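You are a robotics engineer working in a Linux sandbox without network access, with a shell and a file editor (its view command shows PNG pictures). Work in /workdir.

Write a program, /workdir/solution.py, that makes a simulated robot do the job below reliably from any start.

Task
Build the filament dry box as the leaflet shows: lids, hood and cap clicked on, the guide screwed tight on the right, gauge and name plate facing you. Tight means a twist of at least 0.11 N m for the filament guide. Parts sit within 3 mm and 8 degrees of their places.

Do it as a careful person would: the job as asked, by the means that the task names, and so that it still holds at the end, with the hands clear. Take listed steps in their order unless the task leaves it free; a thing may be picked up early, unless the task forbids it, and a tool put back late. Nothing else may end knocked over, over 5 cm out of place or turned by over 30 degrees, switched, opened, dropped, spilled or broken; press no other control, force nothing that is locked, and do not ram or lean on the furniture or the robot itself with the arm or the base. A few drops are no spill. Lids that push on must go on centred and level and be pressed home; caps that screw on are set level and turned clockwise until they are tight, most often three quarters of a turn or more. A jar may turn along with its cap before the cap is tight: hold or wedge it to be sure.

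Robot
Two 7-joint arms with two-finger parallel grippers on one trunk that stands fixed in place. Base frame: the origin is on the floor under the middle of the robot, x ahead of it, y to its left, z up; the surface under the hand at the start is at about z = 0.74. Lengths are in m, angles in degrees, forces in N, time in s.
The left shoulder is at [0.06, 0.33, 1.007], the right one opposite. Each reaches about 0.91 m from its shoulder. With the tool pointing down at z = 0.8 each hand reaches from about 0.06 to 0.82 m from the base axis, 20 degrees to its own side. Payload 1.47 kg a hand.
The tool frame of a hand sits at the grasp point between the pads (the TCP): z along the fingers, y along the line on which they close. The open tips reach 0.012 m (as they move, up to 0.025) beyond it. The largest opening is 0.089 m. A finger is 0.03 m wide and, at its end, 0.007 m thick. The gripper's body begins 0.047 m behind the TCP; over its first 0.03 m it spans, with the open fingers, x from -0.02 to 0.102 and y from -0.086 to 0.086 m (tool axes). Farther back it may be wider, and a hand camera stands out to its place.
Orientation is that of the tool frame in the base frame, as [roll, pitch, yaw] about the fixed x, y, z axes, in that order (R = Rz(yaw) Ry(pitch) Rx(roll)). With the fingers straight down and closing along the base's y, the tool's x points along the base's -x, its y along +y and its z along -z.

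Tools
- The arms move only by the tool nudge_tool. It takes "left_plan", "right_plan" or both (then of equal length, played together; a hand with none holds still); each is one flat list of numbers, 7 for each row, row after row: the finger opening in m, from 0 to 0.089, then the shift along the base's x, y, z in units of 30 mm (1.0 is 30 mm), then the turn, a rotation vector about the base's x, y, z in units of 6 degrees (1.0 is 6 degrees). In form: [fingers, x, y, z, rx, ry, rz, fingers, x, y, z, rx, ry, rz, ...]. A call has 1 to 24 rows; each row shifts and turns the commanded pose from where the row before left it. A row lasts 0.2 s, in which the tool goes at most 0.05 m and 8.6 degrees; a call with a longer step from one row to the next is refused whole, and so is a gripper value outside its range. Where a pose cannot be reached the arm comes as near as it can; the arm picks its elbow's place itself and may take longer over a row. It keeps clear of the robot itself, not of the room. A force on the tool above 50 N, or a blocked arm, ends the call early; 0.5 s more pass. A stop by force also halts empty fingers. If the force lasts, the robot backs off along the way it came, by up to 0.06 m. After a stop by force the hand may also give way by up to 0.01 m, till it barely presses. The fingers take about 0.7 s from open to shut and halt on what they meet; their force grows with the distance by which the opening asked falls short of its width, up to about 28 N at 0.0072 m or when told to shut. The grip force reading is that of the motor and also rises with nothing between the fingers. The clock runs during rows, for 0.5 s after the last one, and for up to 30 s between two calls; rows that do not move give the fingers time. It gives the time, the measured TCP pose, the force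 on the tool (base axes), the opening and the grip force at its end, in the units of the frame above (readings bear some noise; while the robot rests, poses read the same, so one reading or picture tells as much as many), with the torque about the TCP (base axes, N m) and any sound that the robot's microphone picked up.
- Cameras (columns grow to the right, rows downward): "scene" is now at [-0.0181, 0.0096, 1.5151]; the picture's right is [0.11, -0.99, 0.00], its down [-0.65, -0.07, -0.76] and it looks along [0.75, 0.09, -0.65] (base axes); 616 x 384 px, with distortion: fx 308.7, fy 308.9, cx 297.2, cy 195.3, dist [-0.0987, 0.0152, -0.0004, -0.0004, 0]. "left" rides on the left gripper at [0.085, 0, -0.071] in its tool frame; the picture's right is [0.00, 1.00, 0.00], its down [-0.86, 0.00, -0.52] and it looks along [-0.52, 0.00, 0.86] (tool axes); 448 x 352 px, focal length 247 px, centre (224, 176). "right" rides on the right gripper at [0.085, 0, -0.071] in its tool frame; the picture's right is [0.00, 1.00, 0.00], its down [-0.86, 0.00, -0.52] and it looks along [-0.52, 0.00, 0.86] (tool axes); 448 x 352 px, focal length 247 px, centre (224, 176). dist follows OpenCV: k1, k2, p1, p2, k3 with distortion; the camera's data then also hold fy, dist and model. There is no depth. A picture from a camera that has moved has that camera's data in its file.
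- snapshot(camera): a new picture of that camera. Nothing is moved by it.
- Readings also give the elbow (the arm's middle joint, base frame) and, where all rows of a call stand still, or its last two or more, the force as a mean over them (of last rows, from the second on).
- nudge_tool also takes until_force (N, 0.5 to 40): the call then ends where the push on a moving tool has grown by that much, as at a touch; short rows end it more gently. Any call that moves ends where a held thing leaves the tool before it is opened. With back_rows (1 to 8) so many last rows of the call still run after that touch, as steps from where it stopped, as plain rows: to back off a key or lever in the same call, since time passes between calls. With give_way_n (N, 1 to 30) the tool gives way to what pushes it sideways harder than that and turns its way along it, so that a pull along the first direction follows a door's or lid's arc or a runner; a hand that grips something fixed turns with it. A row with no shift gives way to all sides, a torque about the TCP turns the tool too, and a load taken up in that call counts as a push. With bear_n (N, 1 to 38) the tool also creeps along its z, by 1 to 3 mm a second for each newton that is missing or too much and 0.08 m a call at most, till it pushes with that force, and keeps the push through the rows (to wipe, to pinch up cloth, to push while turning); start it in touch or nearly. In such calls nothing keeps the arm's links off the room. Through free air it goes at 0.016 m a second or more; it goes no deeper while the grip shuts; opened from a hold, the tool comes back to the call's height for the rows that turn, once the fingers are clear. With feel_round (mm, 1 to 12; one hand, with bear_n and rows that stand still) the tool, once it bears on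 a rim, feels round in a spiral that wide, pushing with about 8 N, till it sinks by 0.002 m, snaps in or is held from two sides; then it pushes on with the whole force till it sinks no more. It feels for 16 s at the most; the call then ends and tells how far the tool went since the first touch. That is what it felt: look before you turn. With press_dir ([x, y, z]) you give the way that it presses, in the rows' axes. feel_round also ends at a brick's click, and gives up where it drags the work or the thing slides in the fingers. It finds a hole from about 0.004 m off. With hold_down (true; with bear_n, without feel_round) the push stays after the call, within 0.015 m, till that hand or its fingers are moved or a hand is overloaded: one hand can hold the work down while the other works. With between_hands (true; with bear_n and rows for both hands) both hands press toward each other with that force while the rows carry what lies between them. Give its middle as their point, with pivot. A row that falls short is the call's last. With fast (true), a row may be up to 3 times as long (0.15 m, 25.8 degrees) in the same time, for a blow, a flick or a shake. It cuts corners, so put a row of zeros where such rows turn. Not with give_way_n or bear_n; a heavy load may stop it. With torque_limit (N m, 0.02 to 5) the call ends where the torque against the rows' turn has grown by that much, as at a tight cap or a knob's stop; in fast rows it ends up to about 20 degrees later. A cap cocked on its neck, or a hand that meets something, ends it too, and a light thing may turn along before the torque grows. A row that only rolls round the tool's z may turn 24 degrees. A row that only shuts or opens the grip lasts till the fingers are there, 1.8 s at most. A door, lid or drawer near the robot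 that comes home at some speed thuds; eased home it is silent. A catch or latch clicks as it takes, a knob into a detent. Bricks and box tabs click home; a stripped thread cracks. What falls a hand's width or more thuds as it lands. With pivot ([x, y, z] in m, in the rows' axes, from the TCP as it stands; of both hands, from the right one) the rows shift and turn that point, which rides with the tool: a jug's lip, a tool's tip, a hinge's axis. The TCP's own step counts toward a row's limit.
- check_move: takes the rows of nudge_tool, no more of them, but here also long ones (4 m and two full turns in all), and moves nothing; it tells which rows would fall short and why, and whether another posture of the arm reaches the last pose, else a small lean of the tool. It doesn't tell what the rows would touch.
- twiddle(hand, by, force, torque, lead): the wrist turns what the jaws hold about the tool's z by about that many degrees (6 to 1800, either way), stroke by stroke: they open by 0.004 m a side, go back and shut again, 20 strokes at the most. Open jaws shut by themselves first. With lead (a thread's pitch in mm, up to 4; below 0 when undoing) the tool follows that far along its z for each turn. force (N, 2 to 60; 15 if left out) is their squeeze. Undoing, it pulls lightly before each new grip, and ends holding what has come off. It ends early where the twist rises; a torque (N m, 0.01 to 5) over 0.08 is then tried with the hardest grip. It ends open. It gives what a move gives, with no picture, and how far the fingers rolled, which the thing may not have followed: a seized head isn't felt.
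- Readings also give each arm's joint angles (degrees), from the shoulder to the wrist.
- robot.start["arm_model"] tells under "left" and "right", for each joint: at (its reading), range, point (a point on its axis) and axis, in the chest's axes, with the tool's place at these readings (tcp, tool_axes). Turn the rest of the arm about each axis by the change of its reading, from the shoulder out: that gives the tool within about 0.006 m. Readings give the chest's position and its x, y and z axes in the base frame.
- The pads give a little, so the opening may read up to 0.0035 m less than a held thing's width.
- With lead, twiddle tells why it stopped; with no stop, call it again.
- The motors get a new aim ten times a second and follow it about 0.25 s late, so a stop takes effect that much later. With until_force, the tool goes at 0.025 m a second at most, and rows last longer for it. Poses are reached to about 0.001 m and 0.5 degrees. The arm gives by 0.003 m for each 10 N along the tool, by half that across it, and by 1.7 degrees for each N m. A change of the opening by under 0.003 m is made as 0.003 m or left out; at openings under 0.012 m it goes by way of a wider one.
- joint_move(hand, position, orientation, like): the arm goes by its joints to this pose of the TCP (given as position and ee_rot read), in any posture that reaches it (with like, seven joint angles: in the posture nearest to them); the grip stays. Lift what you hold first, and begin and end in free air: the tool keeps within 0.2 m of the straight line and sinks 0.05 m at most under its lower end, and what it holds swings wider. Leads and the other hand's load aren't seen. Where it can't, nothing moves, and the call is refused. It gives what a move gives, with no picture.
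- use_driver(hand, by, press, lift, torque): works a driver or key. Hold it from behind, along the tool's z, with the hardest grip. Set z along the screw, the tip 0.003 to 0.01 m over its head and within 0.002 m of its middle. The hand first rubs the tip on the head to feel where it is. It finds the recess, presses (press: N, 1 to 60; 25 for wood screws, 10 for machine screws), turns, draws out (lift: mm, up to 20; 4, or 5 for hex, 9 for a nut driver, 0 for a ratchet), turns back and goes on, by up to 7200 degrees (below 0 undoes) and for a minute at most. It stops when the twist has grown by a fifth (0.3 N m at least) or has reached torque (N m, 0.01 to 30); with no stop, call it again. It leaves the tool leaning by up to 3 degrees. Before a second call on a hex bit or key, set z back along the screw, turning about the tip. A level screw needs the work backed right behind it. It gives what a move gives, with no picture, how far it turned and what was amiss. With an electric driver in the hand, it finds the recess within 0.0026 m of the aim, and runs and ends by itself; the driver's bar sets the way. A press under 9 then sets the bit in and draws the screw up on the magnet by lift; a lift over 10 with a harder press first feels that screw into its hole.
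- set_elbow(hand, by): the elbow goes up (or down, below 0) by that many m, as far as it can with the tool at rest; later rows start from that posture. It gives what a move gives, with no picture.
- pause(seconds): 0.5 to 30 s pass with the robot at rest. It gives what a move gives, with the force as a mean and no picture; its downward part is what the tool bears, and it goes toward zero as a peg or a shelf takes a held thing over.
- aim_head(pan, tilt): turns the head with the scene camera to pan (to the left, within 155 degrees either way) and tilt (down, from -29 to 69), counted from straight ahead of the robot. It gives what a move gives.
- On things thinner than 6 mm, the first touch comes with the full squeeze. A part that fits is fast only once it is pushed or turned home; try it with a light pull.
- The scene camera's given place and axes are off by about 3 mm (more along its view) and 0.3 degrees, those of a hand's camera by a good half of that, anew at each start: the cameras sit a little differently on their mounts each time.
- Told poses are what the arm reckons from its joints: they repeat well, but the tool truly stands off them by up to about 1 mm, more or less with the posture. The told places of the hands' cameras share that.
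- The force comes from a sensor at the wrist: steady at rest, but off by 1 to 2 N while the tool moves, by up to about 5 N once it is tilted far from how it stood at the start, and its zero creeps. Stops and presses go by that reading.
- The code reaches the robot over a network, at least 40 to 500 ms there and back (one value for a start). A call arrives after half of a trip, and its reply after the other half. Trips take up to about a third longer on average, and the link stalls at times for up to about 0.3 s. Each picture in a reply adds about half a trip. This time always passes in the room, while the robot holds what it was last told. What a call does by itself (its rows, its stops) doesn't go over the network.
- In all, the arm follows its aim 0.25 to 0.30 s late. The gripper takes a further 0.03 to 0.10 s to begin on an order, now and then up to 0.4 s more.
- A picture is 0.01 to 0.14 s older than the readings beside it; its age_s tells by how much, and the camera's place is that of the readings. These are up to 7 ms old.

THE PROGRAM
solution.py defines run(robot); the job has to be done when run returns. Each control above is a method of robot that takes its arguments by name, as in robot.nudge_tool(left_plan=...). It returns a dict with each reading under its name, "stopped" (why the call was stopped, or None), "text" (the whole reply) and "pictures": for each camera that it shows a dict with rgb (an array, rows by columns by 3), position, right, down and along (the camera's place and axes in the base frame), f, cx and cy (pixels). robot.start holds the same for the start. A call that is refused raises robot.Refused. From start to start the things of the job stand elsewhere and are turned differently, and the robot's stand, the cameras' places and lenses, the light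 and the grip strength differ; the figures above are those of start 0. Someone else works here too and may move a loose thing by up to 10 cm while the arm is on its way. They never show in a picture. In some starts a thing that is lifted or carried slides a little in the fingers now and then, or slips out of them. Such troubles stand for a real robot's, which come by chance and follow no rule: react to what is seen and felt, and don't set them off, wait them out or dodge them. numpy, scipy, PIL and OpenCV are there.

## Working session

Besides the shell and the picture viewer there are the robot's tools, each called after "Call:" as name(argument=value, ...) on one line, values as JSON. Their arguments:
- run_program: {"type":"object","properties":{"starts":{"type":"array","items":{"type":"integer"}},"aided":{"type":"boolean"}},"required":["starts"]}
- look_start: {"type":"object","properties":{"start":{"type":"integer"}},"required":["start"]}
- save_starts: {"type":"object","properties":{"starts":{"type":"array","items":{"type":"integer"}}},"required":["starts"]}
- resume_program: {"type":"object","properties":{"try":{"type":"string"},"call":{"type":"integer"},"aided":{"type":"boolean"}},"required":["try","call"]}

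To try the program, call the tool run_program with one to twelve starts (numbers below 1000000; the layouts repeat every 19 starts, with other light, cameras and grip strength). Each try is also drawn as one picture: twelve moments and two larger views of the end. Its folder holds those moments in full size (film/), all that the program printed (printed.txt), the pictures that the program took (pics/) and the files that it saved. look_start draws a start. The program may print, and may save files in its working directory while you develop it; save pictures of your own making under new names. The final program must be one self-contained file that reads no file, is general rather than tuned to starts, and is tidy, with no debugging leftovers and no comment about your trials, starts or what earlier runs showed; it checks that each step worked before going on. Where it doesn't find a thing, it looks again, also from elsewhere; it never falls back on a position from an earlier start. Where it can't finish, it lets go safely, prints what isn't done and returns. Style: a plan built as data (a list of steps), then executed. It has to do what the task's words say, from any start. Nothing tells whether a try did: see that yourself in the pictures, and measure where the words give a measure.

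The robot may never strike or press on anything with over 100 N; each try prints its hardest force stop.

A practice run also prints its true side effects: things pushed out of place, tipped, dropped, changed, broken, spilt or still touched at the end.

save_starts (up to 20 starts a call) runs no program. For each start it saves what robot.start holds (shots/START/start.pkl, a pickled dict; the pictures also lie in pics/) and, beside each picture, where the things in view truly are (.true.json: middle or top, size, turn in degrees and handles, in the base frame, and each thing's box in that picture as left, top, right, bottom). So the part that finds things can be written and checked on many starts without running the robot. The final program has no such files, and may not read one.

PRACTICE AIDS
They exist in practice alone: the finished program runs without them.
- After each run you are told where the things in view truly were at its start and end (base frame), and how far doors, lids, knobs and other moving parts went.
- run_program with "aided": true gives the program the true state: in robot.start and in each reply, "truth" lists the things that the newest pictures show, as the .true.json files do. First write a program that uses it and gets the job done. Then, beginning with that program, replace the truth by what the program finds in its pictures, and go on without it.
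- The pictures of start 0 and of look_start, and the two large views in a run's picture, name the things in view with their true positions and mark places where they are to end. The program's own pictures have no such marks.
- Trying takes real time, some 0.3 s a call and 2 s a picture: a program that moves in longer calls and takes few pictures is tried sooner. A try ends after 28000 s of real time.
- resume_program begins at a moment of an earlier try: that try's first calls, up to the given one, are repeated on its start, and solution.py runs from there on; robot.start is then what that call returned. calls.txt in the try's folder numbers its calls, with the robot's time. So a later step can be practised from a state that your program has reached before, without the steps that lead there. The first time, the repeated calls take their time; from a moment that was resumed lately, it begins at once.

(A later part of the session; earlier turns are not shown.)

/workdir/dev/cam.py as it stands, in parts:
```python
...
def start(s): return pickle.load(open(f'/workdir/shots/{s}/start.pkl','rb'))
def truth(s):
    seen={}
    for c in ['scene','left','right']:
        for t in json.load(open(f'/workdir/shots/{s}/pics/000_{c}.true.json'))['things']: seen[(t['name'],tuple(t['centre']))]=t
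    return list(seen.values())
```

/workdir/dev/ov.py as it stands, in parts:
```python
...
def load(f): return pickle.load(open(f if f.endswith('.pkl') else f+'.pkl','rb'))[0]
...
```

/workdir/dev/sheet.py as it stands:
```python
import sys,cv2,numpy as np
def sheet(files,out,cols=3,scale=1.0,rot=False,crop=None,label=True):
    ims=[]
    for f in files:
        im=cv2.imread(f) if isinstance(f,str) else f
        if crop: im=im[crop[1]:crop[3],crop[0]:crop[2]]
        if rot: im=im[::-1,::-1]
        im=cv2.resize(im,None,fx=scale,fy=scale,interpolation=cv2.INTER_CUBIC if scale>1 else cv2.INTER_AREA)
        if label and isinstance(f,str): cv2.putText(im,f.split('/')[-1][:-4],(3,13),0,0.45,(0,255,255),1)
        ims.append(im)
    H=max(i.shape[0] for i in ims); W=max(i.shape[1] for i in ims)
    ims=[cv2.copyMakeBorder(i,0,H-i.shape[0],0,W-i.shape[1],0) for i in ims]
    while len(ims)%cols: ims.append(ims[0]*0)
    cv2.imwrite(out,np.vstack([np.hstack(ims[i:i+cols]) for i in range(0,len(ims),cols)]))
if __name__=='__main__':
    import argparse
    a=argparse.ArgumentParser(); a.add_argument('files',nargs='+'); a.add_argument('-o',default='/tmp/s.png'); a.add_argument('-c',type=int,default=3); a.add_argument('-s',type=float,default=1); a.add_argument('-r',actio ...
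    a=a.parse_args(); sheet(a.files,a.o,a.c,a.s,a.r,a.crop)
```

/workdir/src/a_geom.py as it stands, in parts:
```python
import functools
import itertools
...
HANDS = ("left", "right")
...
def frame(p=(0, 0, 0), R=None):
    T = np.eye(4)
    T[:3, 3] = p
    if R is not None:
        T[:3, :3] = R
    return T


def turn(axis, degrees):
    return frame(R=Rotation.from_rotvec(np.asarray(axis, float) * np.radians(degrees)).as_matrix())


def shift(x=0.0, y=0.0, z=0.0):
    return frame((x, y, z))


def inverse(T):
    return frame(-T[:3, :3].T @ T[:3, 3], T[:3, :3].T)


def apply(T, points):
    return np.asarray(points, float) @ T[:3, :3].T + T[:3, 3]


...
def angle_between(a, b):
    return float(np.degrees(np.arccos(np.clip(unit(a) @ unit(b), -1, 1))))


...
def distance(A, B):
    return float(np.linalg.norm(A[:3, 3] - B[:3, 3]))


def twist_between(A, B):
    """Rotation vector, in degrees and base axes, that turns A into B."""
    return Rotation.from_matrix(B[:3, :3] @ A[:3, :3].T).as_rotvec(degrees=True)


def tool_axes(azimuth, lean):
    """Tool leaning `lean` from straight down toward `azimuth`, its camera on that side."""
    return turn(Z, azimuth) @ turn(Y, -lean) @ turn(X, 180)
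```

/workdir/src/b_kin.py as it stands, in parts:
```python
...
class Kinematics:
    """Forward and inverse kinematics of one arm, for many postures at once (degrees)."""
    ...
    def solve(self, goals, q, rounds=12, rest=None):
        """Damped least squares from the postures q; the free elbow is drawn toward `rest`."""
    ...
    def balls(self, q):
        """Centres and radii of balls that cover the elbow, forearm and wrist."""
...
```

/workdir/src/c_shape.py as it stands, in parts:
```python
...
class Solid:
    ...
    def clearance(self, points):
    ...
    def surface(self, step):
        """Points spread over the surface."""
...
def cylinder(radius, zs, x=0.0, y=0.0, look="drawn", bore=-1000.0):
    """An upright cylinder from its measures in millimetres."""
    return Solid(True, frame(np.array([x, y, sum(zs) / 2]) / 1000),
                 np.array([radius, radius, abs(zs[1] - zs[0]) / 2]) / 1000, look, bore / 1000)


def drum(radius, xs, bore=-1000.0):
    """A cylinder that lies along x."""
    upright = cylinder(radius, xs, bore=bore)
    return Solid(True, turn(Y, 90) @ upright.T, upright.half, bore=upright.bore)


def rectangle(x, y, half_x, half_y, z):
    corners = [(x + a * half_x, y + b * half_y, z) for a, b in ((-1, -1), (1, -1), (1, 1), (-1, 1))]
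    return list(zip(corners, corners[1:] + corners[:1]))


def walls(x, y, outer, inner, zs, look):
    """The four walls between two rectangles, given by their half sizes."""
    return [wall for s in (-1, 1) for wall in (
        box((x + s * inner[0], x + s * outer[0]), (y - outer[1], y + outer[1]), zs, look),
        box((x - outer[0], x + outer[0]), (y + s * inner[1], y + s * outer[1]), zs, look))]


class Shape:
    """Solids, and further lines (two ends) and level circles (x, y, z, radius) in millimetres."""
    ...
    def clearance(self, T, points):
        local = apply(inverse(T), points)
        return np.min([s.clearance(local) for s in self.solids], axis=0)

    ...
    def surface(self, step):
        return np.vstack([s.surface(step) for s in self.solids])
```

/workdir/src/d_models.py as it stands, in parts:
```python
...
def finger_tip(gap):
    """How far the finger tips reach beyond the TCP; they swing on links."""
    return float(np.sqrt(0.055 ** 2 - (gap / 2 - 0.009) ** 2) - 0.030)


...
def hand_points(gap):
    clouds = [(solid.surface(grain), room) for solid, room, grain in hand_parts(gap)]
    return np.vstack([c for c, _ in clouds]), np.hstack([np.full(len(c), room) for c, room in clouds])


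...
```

View /tmp/s.png

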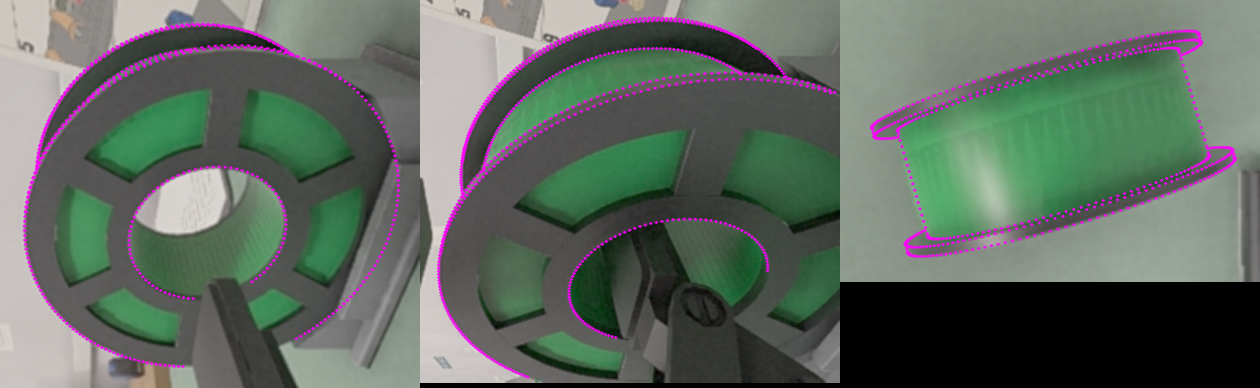

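```bash
cd /workdir && cat > src/d_parts.py <<'E'

# ---------------------------------------------------------------- the parts

Grasp = collections.namedtuple("Grasp", "T width cost")


def pinches(at, width, reach, leans, depth=3.0, cost=0.0, sides=(0, 180)):
    """Grasps that close along the y of the frame `at` on its origin, coming from its z.

    The lowest corner of the pads ends `reach` mm past that origin, at each lean of the tool.
    """
    grasps = []
    for side, lean in itertools.product(sides, leans):
        sin, cos = abs(np.sin(np.radians(lean))), max(np.cos(np.radians(lean)), 1e-3)
        deep = np.clip((reach - 15 * sin) / cos, depth, reach)
        aside = np.sign(lean) * np.clip((reach - deep * cos) / max(sin, 1e-3) - 15, -11, 0)
        pad = shift(aside / 1000, 0, finger_tip(width / 1000) - deep / 1000)
        grasps.append(Grasp(at @ tool_axes(side, lean) @ inverse(pad), width / 1000, cost + abs(lean - 15) / 60))
    return grasps


def mm(x=0.0, y=0.0, z=0.0):
    return shift(x / 1000, y / 1000, z / 1000)


class Kind:
    """A sort of part: its shape, the turns that leave it the same, and the ways to grip it."""

    def __init__(self, name, shape, turns=(frame(),), grasps=(), axis=None):
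        self.name, self.shape, self.turns, self.grasps, self.axis = name, shape, np.array(turns), grasps, axis
        self.points = shape.surface(min(0.012, shape.radius / 4))


def foot_shape():
    solids = [box((-54.7, 54.8), (-106.5, 106.5), (0, 10), "plain"), box((-74.8, -54), (-106.5, 106.5), (0, 9))]
    lines, circles = rectangle(0, 0, 49.4, 101.4, 10), []
    for x, y, outer, inner, top, lip in ((0, 0, (54.8, 106.5), (49.4, 101.4), 17, 14.4),
                                         (-26, -75, (10.6, 20.6), (7.4, 17.4), 17.8, 16.3),
                                         (-65.8, 0, (7.6, 28.5), (4.7, 25.4), 16.3, 14.8)):
        solids += walls(x, y, outer, inner, (9, lip), "plain")
        solids += walls(x, y, outer, np.array(outer) - 1.5, (lip, top), "plain")
        lines += rectangle(x, y, *outer, top) + rectangle(x, y, *inner, lip)
    lines += rectangle(0, 0, 54.8, 106.5, 0)
    for x, y in RINGS:
        solids.append(cylinder(18.6, (10, 17.7), x, y, "glass", bore=15.5))
        circles += [(x, y, 17.7, 18.6), (x, y, 15.7, 15.5)]
    for x, y in itertools.product((-31, 31), (-34, 34)):
        solids += [box((x - 3, x + 3), (y + s * 4.5, y + s * 10), (10, 31.5)) for s in (-1, 1)]
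        solids.append(box((x - 3, x + 3), (y - 10, y + 10), (10, 22.5)))
    return Shape(solids, lines, circles)


def hood_shape():
    solids = [box((-49, 49), (-101, 101), (146.5, 149.5)), box((-6, 6), (-30, 30), (149.5, 172)),
              cylinder(8.3, (149.5, 151.5), 0, -72), cylinder(4.3, (151.5, 160), 0, -72)]
    solids += [box((a * 46, a * 49), (b * 98, b * 101), (9, 146.5)) for a in (-1, 1) for b in (-1, 1)]
    solids += walls(0, 0, (49, 101), (46, 98), (0, 9), "drawn") + walls(0, 0, (49, 101), (46, 98), (9, 146.5), "glass")
    return Shape(solids)


RINGS = ((22, 77), (22, -77), (-22, 77))
ROUND = [turn(Z, a) for a in range(0, 360, 15)]
LEANS = (0, 8, 15, 22, 30, 38, 45)
CROSSWISE = turn(Z, 90)

FOOT = Kind("foot", foot_shape())
ROLLER = Kind("roller", Shape([drum(10, (-24, 24)), drum(4, (-34, 34)), drum(14, (-26.5, -24)), drum(14, (24, 26.5))]),
              [turn(Z, 0), turn(Z, 180)], pinches(frame(), 20, 13, (0, 8, 15, 21, 26), sides=(0,)), X)
POT = Kind("pot", Shape([cylinder(15, (0, 33.5)), cylinder(12, (33.5, 39.5))], circles=[(0, 0, 39.5, 9.3)]),
           ROUND, pinches(mm(z=27), 30, 10, LEANS, sides=(0,)), Z)
LID = Kind("lid", Shape([cylinder(15.7, (0, 10.5))]), ROUND, pinches(mm(z=8), 31.4, 6.3, LEANS, sides=(0,)), Z)
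GAUGE = Kind("gauge", Shape([box((-7, 7), (-17, 17), (0, 32))]),
             grasps=pinches(mm(z=26) @ CROSSWISE, 14, 12, (-15, 0, 15, 30), cost=0.1)
             + pinches(mm(z=28), 34, 6.5, (-15,) + LEANS))
PLATE = Kind("name plate", Shape([box((-4, 4), (-25, 25), (0, 24))]),
             grasps=pinches(mm(z=18) @ CROSSWISE, 8, 7, (-15, 0, 15, 30))
             + pinches(mm(z=18), 50, 9, (-15,) + LEANS))
SPOOL = Kind("spool", Shape([drum(52, (-19, 19), 26), drum(60, (-22, -19), 26), drum(60, (19, 22), 26)]),
             [turn(Z, a) @ turn(X, b) for a in (0, 180) for b in range(-60, 61, 20)],
             pinches(mm(z=45) @ CROSSWISE, 44, 15, (0,), sides=(0,))
             + pinches(mm(z=40.6) @ turn(Y, -90) @ CROSSWISE, 38.8, 12, (0,), cost=0.3), X)
HOOD = Kind("hood", hood_shape(),
            grasps=pinches(mm(z=164), 60, 12, (-15, 0, 15, 30, 45, 60, 75, 90), depth=8)
            + pinches(mm(z=170), 60, 11, (100,), depth=8, cost=0.3)
            + pinches(mm(z=164) @ CROSSWISE, 12, 12, (0, 15, 30), cost=0.2))
GUIDE = Kind("guide", Shape([cylinder(11.8, (0, 11)), cylinder(13, (11, 21)), cylinder(5, (21, 30))]),
             ROUND, pinches(mm(z=16), 26, 11, LEANS, depth=5, sides=(0,)), Z)
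CAP = Kind("cap", Shape([cylinder(9, (0, 16))]), ROUND, pinches(mm(z=11), 18, 8, LEANS, sides=(0,)), Z)

WALL_GRASPS = [g for s in (-1, 1) for g in pinches(mm(s * 47.5, 0, 15) @ turn(X, 180) @ CROSSWISE, 3, 15, (0,), cost=0.5)]
ROLLER_HOLDER = Shape([box((-38, 38), (-25, 35), (-22.5, -17.5))]
                      + [box((s * 28, s * 35), (-11, 11), (-17.5, 0.5)) for s in (-1, 1)])
SPOOL_HOLDER = Shape([box((-30, 30), (-52, 52), (-66, -39))])


class Thing:
    """A part or an obstacle, and where it was last seen."""

    def __init__(self, kind, T):
        self.kind, self.T = kind, T
        self.seat = None

    @property
    def body(self):
        return self.kind.shape, self.T

    @property
    def centre(self):
        return apply(self.T, self.kind.shape.middle)
E
sed -i 's/^import functools$/import collections\nimport functools/' src/a_geom.py
cat > src/f_plan.py <<'E'

# ---------------------------------------------------------------- planning

Hold = collections.namedtuple("Hold", "hand grasp tool q cost")
Access = collections.namedtuple("Access", "hold opening way")
Transfer = collections.namedtuple("Transfer", "pick place goal")
HOVER = 0.065


def crowded(points, room, bodies):
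    """Whether any of the points comes nearer to a body than its room allows."""
    low, high = points.min(axis=0), points.max(axis=0)
    room = np.broadcast_to(room, len(points))
    for shape, T in bodies:
        centre, reach = apply(T, shape.middle), shape.radius + room.max()
        if (centre + reach > low).all() and (centre - reach < high).all():
            near = np.linalg.norm(points - centre, axis=1) < reach
            if near.any() and (shape.clearance(T, points[near]) < room[near]).any():
                return True
    return False


def hand_hits(tool, gap, bodies, extra=0.0):
    points, room = hand_points(round(gap, 4))
    points = apply(tool, points)
    return bool((points[:, 2] - room - extra < TABLE).any()) or crowded(points, room + extra, bodies)


def between(A, B, share, long_way=False):
    """A pose on the way from A to B: a turn about the vertical, a tilt and a straight shift."""
    R = B[:3, :3] @ A[:3, :3].T
    yaw = np.degrees(np.arctan2(R[1, 0] - R[0, 1], R[0, 0] + R[1, 1]))
    tilt = twist_between(turn(Z, yaw) @ A, B)
    yaw -= 360 * np.sign(yaw) * long_way
    tilt = turn(Z, -yaw)[:3, :3] @ tilt
    return frame(A[:3, 3] + share * (B[:3, 3] - A[:3, 3]), (turn(Z, share * yaw) @ turn(tilt, share) @ A)[:3, :3])


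class Planner:
    """Chooses hands, grasps and paths that the arms can reach and that touch nothing."""

    def __init__(self, start):
        self.arms = {hand: Kinematics(start, hand) for hand in HANDS}

    def postures(self, hand, tools):
        """The easiest posture for each tool pose and its cost, which is infinite out of reach."""
        arm = self.arms[hand]
        best, cost = np.zeros((len(tools), 7)), np.full(len(tools), np.inf)
        out = tools[:, :3, 3] - 0.247 * tools[:, :3, 2] - arm.shoulder
        near = np.linalg.norm(out, axis=1) < 0.72
        level = tools[:, 2, 2] > -0.6
        for wrist in (0, -120, 120):
            some = np.flatnonzero(near & (level | (wrist == 0)))
            if len(some):
                q, ease = arm.postures(tools[some], wrist)
                slack = np.minimum(q - arm.low, arm.high - q).min(axis=1)
                price = 0.04 / np.maximum(ease, 1e-9) + 4 / slack + np.abs(q[:, [2, 4, 6]]).sum(axis=1) / 500
                better = (ease > 0.02) & (price < cost[some])
                best[some[better]], cost[some[better]] = q[better], price[better]
        return best, cost

    def arm_hits(self, hand, q, bodies):
        centres, radii = self.arms[hand].balls(q)
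        centres, radii = centres.reshape(-1, 3), np.tile(radii, len(centres))
        return bool(((centres[:, 2] - radii < TABLE) & (centres[:, 0] > 0.2)).any()) or crowded(centres, radii, bodies)

    def track(self, hand, q, tools, bodies):
        """The last posture if the arm can follow these poses from q, else None."""
        for tool in tools:
            found, ease = self.arms[hand].solve(tool[None], q[None], rounds=5)
            if ease[0] < 0.012 or np.abs(found[0] - q).max() > 45 or self.arm_hits(hand, found, bodies):
                return None
            q = found[0]
        return q

    def holds(self, kind, poses, grasps, hands=HANDS):
        """For each pose of a part, the grasps within reach, cheapest first."""
        options = list(itertools.product(range(len(poses)), kind.turns, grasps))
        tools = np.array([poses[i] @ S @ grasp.T for i, S, grasp in options])
        found = [[] for _ in poses]
        some = np.flatnonzero(tools[:, 2, 2] < 0.05)
        for hand in hands:
            q, cost = self.postures(hand, tools[some])
            for k in np.flatnonzero(np.isfinite(cost)):
                i, _, grasp = options[some[k]]
                found[i].append(Hold(hand, grasp, tools[some[k]], q[k], cost[k] + grasp.cost / 2))
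        return [sorted(holds, key=lambda hold: hold.cost) for holds in found]

    def access(self, hold, body, bodies, margins):
        """The widest opening and a direction in which the empty hand comes to this hold or leaves it."""
        width, tool = hold.grasp.width, hold.tool
        if hand_hits(tool, width + 0.0025, bodies + [body]) or self.arm_hits(hold.hand, hold.q, bodies + [body]):
            return None
        for margin, way in itertools.product(margins, (-tool[:3, 2], Z)):
            opening = min(OPEN, width + 2 * margin)
            path = [frame(way * d) @ tool for d in np.linspace(0, HOVER, 7)]
            if (not any(hand_hits(T, opening, bodies + [body]) for T in path)
                    and self.track(hold.hand, hold.q, path[3::3], bodies) is not None):
                return Access(hold, opening, way)
        return None

    def carry(self, hand, q, start, goal, kind, grip, width, bodies):
        """Tool poses that carry a part, low over all in the way, from one tool pose to above another.

        `grip` is the part's frame in the tool's.
        """
        middle = grip @ frame(kind.shape.middle)
        A, B = start @ middle, goal @ middle
        for long_way in (False, True):
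            angle = np.linalg.norm(twist_between(A, B))
            if long_way and angle < 100:
                break
            count = int(max(distance(A, B) / 0.02, abs(360 * long_way - angle) / 8)) + 2
            line_of = [between(A, B, share, long_way) for share in np.linspace(0, 1, count)]
            heights = []
            for T in line_of:
                tool = frame((0, 0, min(A[2, 3], B[2, 3]) - T[2, 3])) @ T @ inverse(middle)
                for lift in np.arange(0, 0.35, 0.008):
                    raised = shift(z=lift) @ tool
                    points = apply(raised @ grip, kind.points)
                    if not (points[:, 2].min() < TABLE + 0.012 or crowded(points, 0.010, bodies)
                            or hand_hits(raised, width, bodies, 0.008)):
                        break
                heights.append(min(A[2, 3], B[2, 3]) + lift)
            heights[0], heights[-1] = max(heights[0], A[2, 3] + 0.012), max(heights[-1], B[2, 3] + 0.012)
            heights = np.minimum(np.maximum.accumulate(heights), np.maximum.accumulate(heights[::-1])[::-1])
            last = heights[-1]
            heights = ndimage.maximum_filter1d(heights, 3)
            path = [shift(z=z - T[2, 3]) @ T @ inverse(middle) for z, T in zip(np.r_[heights, last], line_of + [B])]
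            if self.track(hand, q, [between(start, path[0], 0.5)] + path + [goal], bodies) is not None:
                return path
        return None

    def transfer(self, kind, start, goal, picks, places, bodies, tries=12):
        """The cheapest pair of holds that takes a part from `start` to `goal` in one grasp."""
        pairs = sorted(((a, b) for a in picks for b in places if a.hand == b.hand and a.grasp is b.grasp),
                       key=lambda p: p[0].cost + p[1].cost + np.abs(p[0].q - p[1].q).max() / 300)
        known = {}

        def access(hold, T, margins):
            if id(hold) not in known:
                known[id(hold)] = self.access(hold, (kind.shape, T), bodies, margins)
            return known[id(hold)]

        for a, b in pairs:
            place = access(b, goal, (0.006, 0.003, 0.0018))
            pick = place and access(a, start, (0.012, 0.007, 0.004, 0.0025))
            if pick:
                grip = inverse(a.grasp.T)
                if self.carry(a.hand, a.q, a.tool, b.tool, kind, grip, a.grasp.width, bodies) is not None:
                    return Transfer(pick, place, goal)
                tries -= 1
                if tries == 0:
                    break
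        return None

    def direct(self, kind, start, goal, bodies):
        picks, places = self.holds(kind, [start, goal], kind.grasps)
        return self.transfer(kind, start, goal, picks, places, bodies)
E
cat > dev/world.py <<'E'
NAMES={'dry box foot':'foot','spool roller':'roller','silica gel pot':'pot','gel pot lid':'lid','humidity gauge':'gauge','name plate':'name plate','sample spool':'spool','clear hood':'hood','filament guide':'guide','dust cap':'cap'}
def true_pose(t):
    K={k.name:k for k in (FOOT,ROLLER,POT,LID,GAUGE,PLATE,SPOOL,HOOD,GUIDE,CAP)}.get(NAMES.get(t['name']))
    if K is None: return None,None
    R=turn(Z,t['yaw']+90)
    if K is HOOD and t['tilt']>45: R=R@turn(Y,-90)
    if K.axis is Z: R=frame()
    T=frame(t['centre'])@R@frame(-K.shape.middle)
    if K not in (ROLLER,SPOOL):
        low=apply(T,K.shape.corners)[:,2].min()
        if abs(low-TABLE)<0.004: T[2,3]+=TABLE-low
    return K,T
E
cat >> dev/lib.py <<'E'
exec(open('/workdir/dev/world.py').read())
E
python3 - <<'E'
exec(open('/workdir/dev/lib.py').read())
for s in (0,1,17):
    for t in truth(s):
        if t['name'] in('clear hood','humidity gauge','dry box foot'): print(s,t)
print(len(hand_points(0.03)[0]),[ (k.name,len(k.points)) for k in (ROLLER,POT,LID,GAUGE,PLATE,SPOOL,HOOD,GUIDE,CAP)])
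E
```

```text
0 {'name': 'humidity gauge', 'centre': [0.479, -0.017, 0.756], 'size': [0.034, 0.014, 0.032], 'yaw': 158.0, 'tilt': 0, 'foot_top_z': [0.74, 0.772], 'box': [284, 106, 309, 137]}
0 {'name': 'clear hood', 'centre': [0.72, -0.271, 0.789], 'size': [0.202, 0.098, 0.172], 'yaw': 43.0, 'tilt': 90, 'foot_top_z': [0.74, 0.838], 'box': [63, 179, 216, 314]}
0 {'name': 'dry box foot', 'centre': [0.65, 0.0, 0.756], 'size': [0.216, 0.132, 0.032], 'yaw': -90.0, 'tilt': 0, 'foot_top_z': [0.74, 0.772], 'box': [231, 177, 358, 238]}
1 {'name': 'humidity gauge', 'centre': [0.634, -0.16, 0.756], 'size': [0.034, 0.014, 0.032], 'yaw': 59.0, 'tilt': 0, 'foot_top_z': [0.74, 0.772], 'box': [243, 210, 264, 233]}
1 {'name': 'clear hood', 'centre': [0.857, -0.373, 0.826], 'size': [0.202, 0.098, 0.172], 'yaw': -97.0, 'tilt': 0, 'foot_top_z': [0.74, 0.912], 'box': [100, 273, 201, 352]}
17 {'name': 'humidity gauge', 'centre': [0.559, -0.107, 0.756], 'size': [0.034, 0.014, 0.032], 'yaw': -34.0, 'tilt': 0, 'foot_top_z': [0.74, 0.772], 'box': [227, 145, 250, 177]}
17 {'name': 'clear hood', 'centre': [0.806, -0.209, 0.826], 'size': [0.202, 0.098, 0.172], 'yaw': -115.0, 'tilt': 0, 'foot_top_z': [0.74, 0.912], 'box': [101, 234, 244, 352]}
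17 {'name': 'dry box foot', 'centre': [0.7, 0.05, 0.756], 'size': [0.216, 0.132, 0.032], 'yaw': -90.0, 'tilt': 0, 'foot_top_z': [0.74, 0.772], 'box': [260, 197, 398, 258]}
860 [('roller', 228), ('pot', 222), ('lid', 226), ('gauge', 146), ('name plate', 114), ('spool', 792), ('hood', 2310), ('guide', 302), ('cap', 218)]
```

```bash
cd /workdir && python3 -c "
import pickle;p=pickle.load(open('/tmp/footp.pkl','rb'));print({k:round(float(v),1) for k,v in p.items()})"
cat > dev/testplan.py <<'E'
exec(open('/workdir/dev/lib.py').read())
FOOTS=[(.65,0),(.80,-.10),(.70,.05),(.75,.05),(.75,.05),(.65,.1),(.65,-.05),(.65,.1),(.65,.1),(.65,.05),(.70,0),(.70,0),(.70,-.05),(.70,.05),(.70,.05),(.70,-.10),(.75,.05),(.70,.05),(.75,.05)]
SEQ=[(ROLLER,mm(0,34,26.5)),(ROLLER,mm(0,-34,26.5))]+[(POT,mm(x,y,10)) for x,y in RINGS]+[(LID,mm(x,y,43.5)) for x,y in RINGS]+[(GAUGE,mm(-26,-75,10)),(PLATE,mm(-65.8,0,9)),(SPOOL,mm(0,0,88)),(HOOD,mm(0,0,10)),(GUIDE,mm(0,-72,161.5)),(CAP,mm(0,-72,182.5))]
def layout(s):
    F=shift(FOOTS[s][0]+.0098,FOOTS[s][1],TABLE)
    things=[Thing(*true_pose(t)) for t in truth(s) if true_pose(t)[0] not in (None,FOOT)]
    fixed=[(FOOT.shape,F),(Shape([box((260,400),(-200,300),(0,280))]),F)]+[(ROLLER_HOLDER if t.kind is ROLLER else SPOOL_HOLDER,t.T) for t in things if t.kind in (ROLLER,SPOOL)]
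    return F,things,fixed
if __name__=='__main__':
  for s in map(int,sys.argv[1:]):
    P=Planner(start(s)); F,things,fixed=layout(s); out=[]; t0=time.time()
    for kind,seat in SEQ:
        c=[t for t in things if t.kind is kind and t.seat is None]
        if not c: continue
        t=c[0]; bodies=fixed+[o.body for o in things if o is not t]
        r=P.direct(kind,t.T,F@seat,bodies)
        if r: out.append(f"{kind.name[:2]}:{r.pick.hold.hand[0]}{[g is r.pick.hold.grasp for g in kind.grasps].index(True)}/{angle_between(r.place.hold.tool[:3,2],-Z):.0f}/{r.pick.hold.cost+r.place.hold.cost:.1f}")
        else: out.append(kind.name.upper()+'!')
        t.T=F@seat; t.seat=seat
    print(s,' '.join(out),f'{time.time()-t0:.0f}s',flush=True)
E
(python3 dev/testplan.py 0 1 2 3 4 5 6 7 8 9 > /tmp/a.txt &  python3 dev/testplan.py 10 11 12 13 14 15 16 17 18 > /tmp/b.txt; wait; cat /tmp/a.txt /tmp/b.txt)
```

```text
{'ox': 64.8, 'oy': 107.4, 'ox2': 64.9, 'oy2': 106.3, 'h0': 9.2, 'xf': -44.4, 'hr': 16.8, 'cx': 10.3, 'ix': 49.1, 'iy': 100.8, 'hi': 14.4, 'rx': 32.2, 'rx2': -11.6, 'ry': 76.5, 'rh': 17.7, 'ro': 18.6, 'rh2': 15.7, 'ri': 15.4, 'fx': 10.3, 'fd': 30.8, 'fy': 33.7, 'ft': 2.9, 'fi': 4.5, 'fo': 9.9, 'fh': 31.5, 'fs': 22.5, 'gx': -15.6, 'gy': -74.5, 'gox': 10.5, 'goy': 20.5, 'gix': 7.4, 'giy': 17.4, 'gh': 17.8, 'px': -55.2, 'pox': 7.6, 'poy': 28.5, 'pix': 4.7, 'piy': 25.3, 'ph': 16.3}
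0 ro:r2/15/1.2 ro:r2/15/1.2 po:l2/15/1.0 po:l2/15/1.2 po:r3/22/1.3 li:r3/22/1.2 li:r3/22/1.3 li:l0/0/1.3 ga:l11/15/1.3 na:l6/15/1.2 sp:l0/60/1.7 HOOD! gu:l3/22/1.1 ca:l3/22/1.2 3s
1 ro:r4/26/1.6 ro:r3/21/1.3 po:r5/38/1.7 po:r5/38/1.4 po:l4/30/1.4 li:r6/45/1.7 li:r5/38/1.4 li:r4/30/1.3 ga:r11/15/1.5 na:r3/30/1.9 sp:r1/90/3.3 ho:r3/30/1.6 gu:r3/22/1.4 ca:r3/22/1.5 3s
2 ro:l2/15/1.1 ro:l2/15/1.2 po:l3/22/1.0 po:l2/15/1.2 po:l2/15/0.8 li:l2/15/0.9 li:l2/15/1.3 li:l1/8/1.2 ga:r2/15/1.7 na:l11/15/1.2 sp:l0/60/1.9 HOOD! gu:l3/22/1.2 ca:l4/30/1.3 3s
3 ro:l2/15/1.2 ro:l3/21/1.4 po:l2/15/1.1 po:r4/30/1.3 po:l5/38/1.9 li:l2/15/1.2 li:l5/38/1.6 li:l2/15/1.1 ga:r11/15/1.6 na:l6/15/1.2 SPOOL! HOOD! gu:l4/30/1.3 ca:l4/30/1.3 5s
4 ro:l2/15/1.3 ro:l3/21/1.5 po:l2/15/1.4 po:r4/30/1.3 po:l2/15/0.9 li:l3/22/1.1 li:l5/38/1.6 li:l3/22/1.0 ga:r11/15/1.5 na:r11/15/1.4 SPOOL! HOOD! gu:r5/38/1.6 ca:l4/30/1.3 3s
5 ro:l1/8/1.1 ro:l1/8/1.2 po:l2/15/1.0 po:l1/8/1.2 po:r4/30/1.2 li:l1/8/1.0 li:r3/22/1.2 li:l0/0/1.1 ga:l11/15/1.1 na:l5/0/1.4 sp:l0/0/1.9 HOOD! gu:l2/15/0.9 ca:r2/15/0.9 3s
6 ro:r2/15/1.2 ro:r1/8/1.2 po:r3/22/1.2 po:l4/30/1.5 po:r2/15/1.0 li:r2/15/0.9 li:r3/22/1.2 li:r3/22/1.1 ga:r11/15/1.2 na:l11/15/1.2 sp:l0/20/1.6 HOOD! gu:l3/22/1.2 ca:r1/8/1.2 3s
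7 ro:l1/8/1.3 ro:l1/8/1.2 po:l2/15/1.1 po:r2/15/1.1 po:r3/22/1.2 li:l3/22/1.5 li:l2/15/1.2 li:l1/8/1.0 ga:l10/8/1.1 na:l2/15/1.2 sp:l0/20/1.6 HOOD! gu:l2/15/0.9 ca:l2/15/0.9 4s
8 ro:l1/8/1.3 ro:l1/8/1.2 po:l3/22/1.5 po:l1/8/1.3 li:l1/8/1.3 li:l1/8/1.2 li:l1/8/0.9 ga:l11/15/1.2 na:l10/8/1.2 sp:l0/0/1.6 HOOD! gu:l2/15/0.9 ca:l2/15/1.0 3s
9 ro:l1/8/1.2 ro:l2/15/1.2 po:l2/15/0.9 po:r2/15/1.2 li:r3/22/1.3 li:l2/15/1.4 li:l1/8/1.0 ga:r11/15/1.2 na:r10/8/1.3 sp:l0/20/1.6 HOOD! gu:l4/30/1.3 ca:r2/15/1.0 3s
10 ro:l2/15/1.2 ro:r2/15/1.2 po:l2/15/1.1 po:r2/15/1.0 po:l4/30/1.3 li:r3/22/1.3 li:l3/22/1.3 li:l1/8/1.2 ga:r11/15/1.1 na:l6/15/1.3 SPOOL! HOOD! gu:r2/15/1.2 ca:r2/15/1.3 3s
11 ro:l2/15/1.2 ro:r2/15/1.2 po:r4/30/1.3 po:r3/22/1.0 po:l2/15/1.1 li:l2/15/1.0 li:r2/15/0.9 li:l1/8/1.2 ga:r11/15/1.2 na:r11/15/1.3 SPOOL! HOOD! gu:l4/30/1.3 ca:r2/15/1.3 3s
12 ro:r2/15/1.3 ro:r2/15/1.3 po:l4/30/1.5 po:l4/30/1.5 po:l1/8/1.1 li:r3/22/1.1 li:r2/15/1.2 li:r3/22/1.2 ga:r1/0/1.6 na:r11/15/1.3 sp:l0/40/1.8 HOOD! gu:r2/15/1.1 ca:r2/15/1.1 3s
13 ro:l2/15/1.1 ro:l2/15/1.2 po:l2/15/1.0 po:r5/38/1.6 po:l2/15/1.0 li:l1/8/1.3 li:r3/22/1.1 li:l2/15/1.0 ga:r11/15/1.1 na:l11/15/1.1 sp:l0/40/1.7 HOOD! gu:l3/22/1.1 ca:r2/15/1.1 3s
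14 ro:l2/15/1.2 ro:l2/15/1.2 po:l2/15/1.1 po:l2/15/1.5 po:l6/45/2.5 li:l2/15/1.1 li:r3/22/1.1 li:l1/8/1.2 ga:l11/15/1.2 na:l11/15/1.3 SPOOL! HOOD! gu:l4/30/1.2 ca:l4/30/1.2 4s
15 ro:r1/8/1.3 ro:r1/8/1.3 po:l4/30/1.2 po:r2/15/0.9 po:l2/15/0.9 li:r2/15/1.0 li:r3/22/1.1 li:r2/15/1.0 ga:r10/8/1.1 na:r10/8/1.2 sp:l0/60/2.0 HOOD! gu:r1/8/1.2 ca:r2/15/1.0 3s
16 ro:l2/15/1.2 ro:l3/21/1.4 po:l3/22/1.1 po:l6/45/1.7 li:l2/15/1.1 li:r4/30/1.3 li:l2/15/1.1 ga:r11/15/1.2 na:r11/15/1.4 sp:l2/90/2.1 HOOD! gu:l5/38/1.3 ca:l5/38/1.4 2s
17 ro:l2/15/1.2 ro:l2/15/1.2 po:l4/30/1.5 po:r3/22/1.3 po:l1/8/1.2 li:l2/15/1.2 li:r4/30/1.2 li:l2/15/0.9 ga:r10/8/1.3 na:r11/15/1.5 sp:l0/60/1.7 ho:r3/30/1.7 gu:l4/30/1.3 ca:r2/15/1.2 3s
18 ro:l2/15/1.2 ro:l3/21/1.5 po:l2/15/1.1 po:l4/30/1.4 po:l3/22/1.3 li:l2/15/1.2 li:r4/30/1.3 li:l2/15/1.1 ga:r11/15/1.4 na:l6/15/1.4 sp:l0/60/2.1 HOOD! gu:l5/38/1.4 ca:r5/38/1.6 3s
```

```bash
cd /workdir && cat > /tmp/t.py <<'E'
exec(open('/workdir/dev/testplan.py').read().split("if __name__")[0])
for s in (3,4,10,11,14):
    P=Planner(start(s)); F,things,fixed=layout(s)
    for kind,seat in SEQ:
        c=[t for t in things if t.kind is kind and t.seat is None]
        if not c: continue
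        t=c[0]; bodies=fixed+[o.body for o in things if o is not t]
        if kind is SPOOL:
            picks,places=P.holds(kind,[t.T,F@seat],kind.grasps)
            for nm,hs,T in (('pick',picks,t.T),('place',places,F@seat)):
                for h in [h for h in hs if h.hand=='left'][:6]:
                    print(s,nm,h.hand,[g is h.grasp for g in kind.grasps].index(True),h.tool[:3,0].round(1),h.q.round(),round(h.cost,1),'self',hand_hits(h.tool,h.grasp.width+.0025,[(kind.shape,T)]),'hand',hand_hits(h.tool,h.grasp.width+.0025,bodies),'arm',P.arm_hits(h.hand,h.q,bodies),P.access(h,(kind.shape,T),bodies,(.007,.004)) is not None)
            break
        t.T=F@seat; t.seat=seat
E
python3 /tmp/t.py | head -40
```

```text
3 pick left 0 [-0.3 -0.7 -0.6] [ 28.  50. -12.  71. -35.  64. -73.] 0.9 self False hand False arm False True
3 pick left 2 [-0.2 -0.5  0.9] [-11.  70.   5.  96. -31. -75. -26.] 0.9 self False hand False arm True False
3 pick left 0 [-0.3 -0.9 -0.3] [ 17.  47.  -6.  69. -18.  63. -89.] 0.9 self False hand False arm False True
3 pick left 0 [0.3 0.9 0.3] [ 19.  47.  -8.  69. -16.  62.  90.] 1.0 self False hand False arm False True
3 pick left 1 [0.2 0.5 0.9] [  3.  67.  -1. 103. -19. -80.  34.] 1.0 self False hand False arm True False
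3 pick left 2 [-0.3 -0.7  0.6] [ -9.  67.   3.  98. -29. -76. -46.] 1.0 self False hand False arm True False
3 place left 2 [-0.  -0.5 -0.9] [  35.   51.   -2.   92. -140.   59.    9.] 1.0 self False hand True arm False False
3 place left 2 [-0.  -0.5  0.9] [ 38.  72. -10.  84.  38. -65. -37.] 1.0 self False hand False arm True False
3 place left 2 [-0.  -0.8 -0.6] [  34.   49.   -2.   94. -141.   59.   29.] 1.1 self False hand False arm False True
3 place left 2 [-0.  -0.8  0.6] [ 44.  72. -18.  85.  42. -61. -53.] 1.1 self False hand False arm True False
3 place left 2 [-0.  -0.9 -0.3] [  32.   47.   -2.   97. -143.   59.   50.] 1.1 self False hand False arm False True
3 place left 1 [ 0.   0.5 -0.9] [  31.   46.   -4.  102. -148.   61.  -44.] 1.1 self False hand True arm False False
4 pick left 1 [0.2 0.5 0.9] [  1.  80.  -3.  69. -21. -62.  43.] 1.0 self False hand False arm True False
4 pick left 1 [0.2 0.7 0.6] [ -0.  79.  -2.  70. -23. -61.  63.] 1.0 self False hand False arm True False
4 pick left 1 [0.3 0.9 0.3] [ -2.  78.  -1.  69. -25. -60.  84.] 1.1 self False hand False arm True False
4 pick left 2 [-0.3 -0.9 -0. ] [ -1.  79.  -6.  66. -24. -60. -71.] 1.1 self False hand False arm True False
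4 pick left 1 [ 0.2  0.5 -0.9] [ -6.  58.   3.  83. 150.  54. -15.] 1.1 self True hand True arm False False
4 pick left 2 [-0.3 -0.9  0.3] [ -3.  81.  -6.  63. -27. -59. -49.] 1.1 self False hand False arm True False
4 place left 2 [-0.  -0.5 -0.9] [  35.   51.   -2.   92. -140.   59.    9.] 1.0 self False hand True arm False False
4 place left 2 [-0.  -0.5  0.9] [ 38.  72. -10.  84.  38. -65. -37.] 1.0 self False hand False arm True False
4 place left 2 [-0.  -0.8 -0.6] [  34.   49.   -2.   94. -141.   59.   29.] 1.1 self False hand False arm False True
4 place left 2 [-0.  -0.8  0.6] [ 43.  72. -17.  85.  42. -61. -53.] 1.1 self False hand False arm True False
4 place left 2 [-0.  -0.9 -0.3] [  32.   47.   -2.   96. -143.   59.   50.] 1.1 self False hand False arm False True
4 place left 1 [ 0.   0.5 -0.9] [  31.   46.   -4.  102. -148.   61.  -44.] 1.1 self False hand True arm False False
10 pick left 1 [0.1 0.5 0.9] [ 16.  80.   1.  68.   4. -59.  27.] 0.9 self False hand True arm True False
10 pick left 2 [-0.1 -0.5  0.9] [ 10.  81.  -2.  68.  -4. -59. -26.] 0.9 self False hand False arm True False
10 pick left 1 [0.2 0.7 0.6] [ 15.  78.   2.  71.   2. -59.  47.] 0.9 self False hand False arm True False
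10 pick left 2 [-0.2 -0.7  0.6] [ 11.  78.  -2.  71.  -3. -59. -46.] 0.9 self False hand False arm True False
10 pick left 1 [0.2 0.9 0.3] [ 13.  77.   2.  72.   1. -59.  68.] 0.9 self False hand False arm True False
10 pick left 2 [-0.2 -0.9  0.3] [ 13.  77.  -3.  72.  -1. -59. -67.] 0.9 self False hand False arm True False
10 place left 0 [ 0.   0.5 -0.9] [-3. 54. 19. 74. 54. 59. 65.] 0.9 self False hand False arm False True
10 place left 2 [-0.  -0.5 -0.9] [  41.   50.   -1.   96. -134.   64.    6.] 1.0 self False hand True arm False False
10 place left 0 [ 0.   0.8 -0.6] [ 7. 49. 13. 71. 36. 56. 85.] 1.0 self False hand False arm False True
10 place left 0 [-0.  -0.8  0.6] [  5.  49.  15.  71.  34.  55. -94.] 1.0 self False hand False arm False True
10 place left 2 [-0.  -0.8 -0.6] [  40.   47.   -1.   98. -134.   64.   26.] 1.0 self False hand False arm False True
10 place left 0 [-0.  -0.5  0.9] [  -4.   54.   21.   74.   52.   58. -114.] 1.0 self False hand False arm False True
11 pick left 1 [0.1 0.5 0.9] [  9.  69.   1.  96.   2. -75.  29.] 0.8 self False hand False arm True False
11 pick left 2 [-0.1 -0.5  0.9] [  2.  70.  -3.  95.  -7. -75. -26.] 0.9 self False hand False arm True False
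11 pick left 1 [0.1 0.8 0.6] [  8.  67.   1.  98.   0. -75.  49.] 0.9 self False hand False arm True False
11 pick left 2 [-0.1 -0.8  0.6] [  4.  68.  -3.  97.  -5. -75. -46.] 0.9 self False hand False arm True False
```

```bash
cd /workdir && python3 - <<'E'
p='src/f_plan.py'; s=open(p).read()
s=s.replace("for wrist in (0, -120, 120):","for wrist in (0, -135, 135):")
s=s.replace("better = (ease > 0.02) & (price < cost[some])","better = (ease > 0.02) & (price < cost[some]) & ~self.too_low(hand, q)")
s=s.replace('''    def arm_hits(self, hand, q, bodies):
        centres, radii = self.arms[hand].balls(q)
        centres, radii = centres.reshape(-1, 3), np.tile(radii, len(centres))
        return bool(((centres[:, 2] - radii < TABLE) & (centres[:, 0] > 0.2)).any()) or crowded(centres, radii, bodies)
''','''    def too_low(self, hand, q):
        centres, radii = self.arms[hand].balls(q)
        return (centres[..., 2] - radii < TABLE + 0.005).any(axis=1)

    def arm_hits(self, hand, q, bodies):
        centres, radii = self.arms[hand].balls(q)
        return self.too_low(hand, q)[0] or crowded(centres[0], radii, bodies)
''')
open(p,'w').write(s)
p='src/d_parts.py'; s=open(p).read()
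s=s.replace('''[box((-54.7, 54.8), (-106.5, 106.5), (0, 10), "plain"), box((-74.8, -54), (-106.5, 106.5), (0, 9))]''','''[box((-54.7, 54.8), (-106.5, 106.5), (0, 10), "plain"), box((-74.8, -54), (-107.5, 107.5), (0, 9))]''')
s=s.replace("    lines += rectangle(0, 0, 54.8, 106.5, 0)\n","    lines += rectangle(0, 0, 55.5, 107.8, 1)\n")
open(p,'w').write(s)
E
(python3 dev/testplan.py 0 1 2 3 4 5 6 7 8 9 > /tmp/a.txt &  python3 dev/testplan.py 10 11 12 13 14 15 16 17 18 > /tmp/b.txt; wait; cat /tmp/a.txt /tmp/b.txt | sed -e 's/ ro.*na:[^ ]*//' | cut -d' ' -f1-3 | tr '\n' ';')
```

```text
0 sp:l0/20/1.7 HOOD!;1 sp:r1/90/3.3 ho:r3/30/1.6;2 sp:l0/60/1.9 HOOD!;3 SPOOL! HOOD!;4 SPOOL! HOOD!;5 sp:l0/0/1.9 HOOD!;6 sp:l0/20/1.6 HOOD!;7 sp:l0/20/1.6 HOOD!;8 sp:l0/0/1.6 HOOD!;9 sp:l0/20/1.6 HOOD!;10 SPOOL! HOOD!;11 SPOOL! HOOD!;12 sp:l0/40/1.8 HOOD!;13 sp:l0/40/1.7 HOOD!;14 SPOOL! HOOD!;15 sp:l0/60/2.0 HOOD!;16 sp:l2/90/2.1 HOOD!;17 sp:l0/60/1.7 ho:r3/30/1.7;18 sp:l0/60/2.1 HOOD!;
```

```bash
cd /workdir && sed -i 's/for s in (3,4,10,11,14)/for s in (3,4,10)/; s/\[:6\]/[:5]/' /tmp/t.py && python3 /tmp/t.py | cut -c1-130; cat >> /tmp/t.py <<'E'
for wrist in (0,-135,135,-175,175):
    tools=np.array([h.tool for h in P.holds(SPOOL,[shift(.84,.15,.806)@turn(Z,-13)],SPOOL.grasps[1:])[0]])
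    q,e=P.arms['left'].postures(tools,wrist); print(wrist,q[:4].round(),e[:4])
E
python3 /tmp/t.py | tail -20
```

```text
3 pick left 0 [-0.3 -0.7 -0.6] [ 28.  50. -12.  71. -35.  64. -73.] 0.9 self False hand False arm False True
3 pick left 0 [-0.3 -0.9 -0.3] [ 17.  47.  -6.  69. -18.  63. -89.] 0.9 self False hand False arm False True
3 pick left 0 [0.3 0.9 0.3] [ 19.  47.  -8.  69. -16.  62.  90.] 1.0 self False hand False arm False True
3 pick left 0 [-0.2 -0.5 -0.9] [ 37.  59. -17.  67. -48.  72. -61.] 1.0 self False hand True arm False False
3 pick left 0 [0.3 0.7 0.6] [ 30.  50. -14.  71. -33.  63. 106.] 1.0 self False hand False arm False True
3 place left 2 [-0.  -0.5 -0.9] [  33.   51.    0.   93. -141.   60.    8.] 1.0 self False hand True arm False False
3 place left 2 [-0.  -0.8 -0.6] [  32.   49.    0.   95. -142.   60.   28.] 1.0 self False hand False arm False True
3 place left 2 [-0.  -0.9 -0.3] [  31.   47.    1.   97. -143.   60.   49.] 1.1 self False hand False arm False True
3 place left 1 [ 0.   0.5 -0.9] [  29.   46.   -2.  102. -148.   61.  -45.] 1.1 self False hand True arm False False
3 place left 2 [-0. -1. -0.] [  29.   46.    1.   99. -145.   60.   70.] 1.1 self False hand False arm False True
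4 pick left 1 [ 0.2  0.5 -0.9] [ -4.  58.   1.  83. 152.  54. -13.] 1.1 self True hand True arm False False
4 pick left 1 [ 0.2  0.7 -0.6] [ -3.  56.   1.  85. 153.  54. -34.] 1.2 self False hand False arm False True
4 pick left 1 [ 0.3  0.9 -0.3] [ -2.  54.   0.  87. 154.  54. -54.] 1.2 self False hand False arm False True
4 pick left 2 [-0.2 -0.5 -0.9] [ -0.  55.   3.  90. 159.  55.  39.] 1.2 self True hand True arm False False
4 pick left 1 [0.3 0.9 0. ] [ -0.  53.  -0.  88. 156.  54. -75.] 1.3 self False hand False arm False True
4 place left 2 [-0.  -0.5 -0.9] [  33.   51.    0.   93. -141.   60.    8.] 1.0 self False hand True arm False False
4 place left 2 [-0.  -0.8 -0.6] [  32.   49.    0.   95. -142.   60.   28.] 1.0 self False hand False arm False True
4 place left 2 [-0.  -0.9 -0.3] [  31.   47.    1.   97. -143.   60.   49.] 1.1 self False hand False arm False True
4 place left 1 [ 0.   0.5 -0.9] [  29.   46.   -2.  102. -148.   61.  -45.] 1.1 self False hand True arm False False
4 place left 2 [-0. -1. -0.] [  29.   46.    1.   99. -145.   60.   70.] 1.1 self False hand False arm False True
10 place left 0 [ 0.   0.5 -0.9] [-3. 54. 19. 74. 54. 59. 65.] 0.9 self False hand False arm False True
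10 place left 2 [-0.  -0.5 -0.9] [  39.   50.    2.   96. -135.   65.    5.] 1.0 self False hand True arm False False
10 place left 0 [ 0.   0.8 -0.6] [ 7. 49. 13. 71. 36. 56. 85.] 1.0 self False hand False arm False True
10 place left 0 [-0.  -0.8  0.6] [  5.  49.  15.  71.  34.  55. -94.] 1.0 self False hand False arm False True
10 place left 2 [-0.  -0.8 -0.6] [  38.   47.    2.   98. -135.   65.   26.] 1.0 self False hand False arm False True
3 place left 2 [-0.  -0.5 -0.9] [  33.   51.    0.   93. -141.   60.    8.] 1.0 self False hand True arm False False
3 place left 2 [-0.  -0.8 -0.6] [  32.   49.    0.   95. -142.   60.   28.] 1.0 self False hand False arm False True
3 place left 2 [-0.  -0.9 -0.3] [  31.   47.    1.   97. -143.   60.   49.] 1.1 self False hand False arm False True
3 place left 1 [ 0.   0.5 -0.9] [  29.   46.   -2.  102. -148.   61.  -45.] 1.1 self False hand True arm False False
3 place left 2 [-0. -1. -0.] [  29.   46.    1.   99. -145.   60.   70.] 1.1 self False hand False arm False True
4 pick left 1 [ 0.2  0.5 -0.9] [ -4.  58.   1.  83. 152.  54. -13.] 1.1 self True hand True arm False False
4 pick left 1 [ 0.2  0.7 -0.6] [ -3.  56.   1.  85. 153.  54. -34.] 1.2 self False hand False arm False True
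4 pick left 1 [ 0.3  0.9 -0.3] [ -2.  54.   0.  87. 154.  54. -54.] 1.2 self False hand False arm False True
4 pick left 2 [-0.2 -0.5 -0.9] [ -0.  55.   3.  90. 159.  55.  39.] 1.2 self True hand True arm False False
4 pick left 1 [0.3 0.9 0. ] [ -0.  53.  -0.  88. 156.  54. -75.] 1.3 self False hand False arm False True
4 place left 2 [-0.  -0.5 -0.9] [  33.   51.    0.   93. -141.   60.    8.] 1.0 self False hand True arm False False
4 place left 2 [-0.  -0.8 -0.6] [  32.   49.    0.   95. -142.   60.   28.] 1.0 self False hand False arm False True
4 place left 2 [-0.  -0.9 -0.3] [  31.   47.    1.   97. -143.   60.   49.] 1.1 self False hand False arm False True
4 place left 1 [ 0.   0.5 -0.9] [  29.   46.   -2.  102. -148.   61.  -45.] 1.1 self False hand True arm False False
4 place left 2 [-0. -1. -0.] [  29.   46.    1.   99. -145.   60.   70.] 1.1 self False hand False arm False True
10 place left 0 [ 0.   0.5 -0.9] [-3. 54. 19. 74. 54. 59. 65.] 0.9 self False hand False arm False True
10 place left 2 [-0.  -0.5 -0.9] [  39.   50.    2.   96. -135.   65.    5.] 1.0 self False hand True arm False False
10 place left 0 [ 0.   0.8 -0.6] [ 7. 49. 13. 71. 36. 56. 85.] 1.0 self False hand False arm False True
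10 place left 0 [-0.  -0.8  0.6] [  5.  49.  15.  71.  34.  55. -94.] 1.0 self False hand False arm False True
10 place left 2 [-0.  -0.8 -0.6] [  38.   47.    2.   98. -135.   65.   26.] 1.0 self False hand False arm False TrueTraceback (most recent call last):
  File "/tmp/t.py", line 17, in <module>
    q,e=P.arms['left'].postures(tools,wrist); print(wrist,q[:4].round(),e[:4])
        ~~~~~~~~~~~~~~~~~~~~~~~^^^^^^^^^^^^^
  File "/workdir/src/b_kin.py", line 63, in postures
    out = goals[:, :3, 3] - 0.2 * goals[:, :3, 2] - self.shoulder
          ~~~~~^^^^^^^^^^
IndexError: too many indices for array: array is 1-dimensional, but 3 were indexed
```

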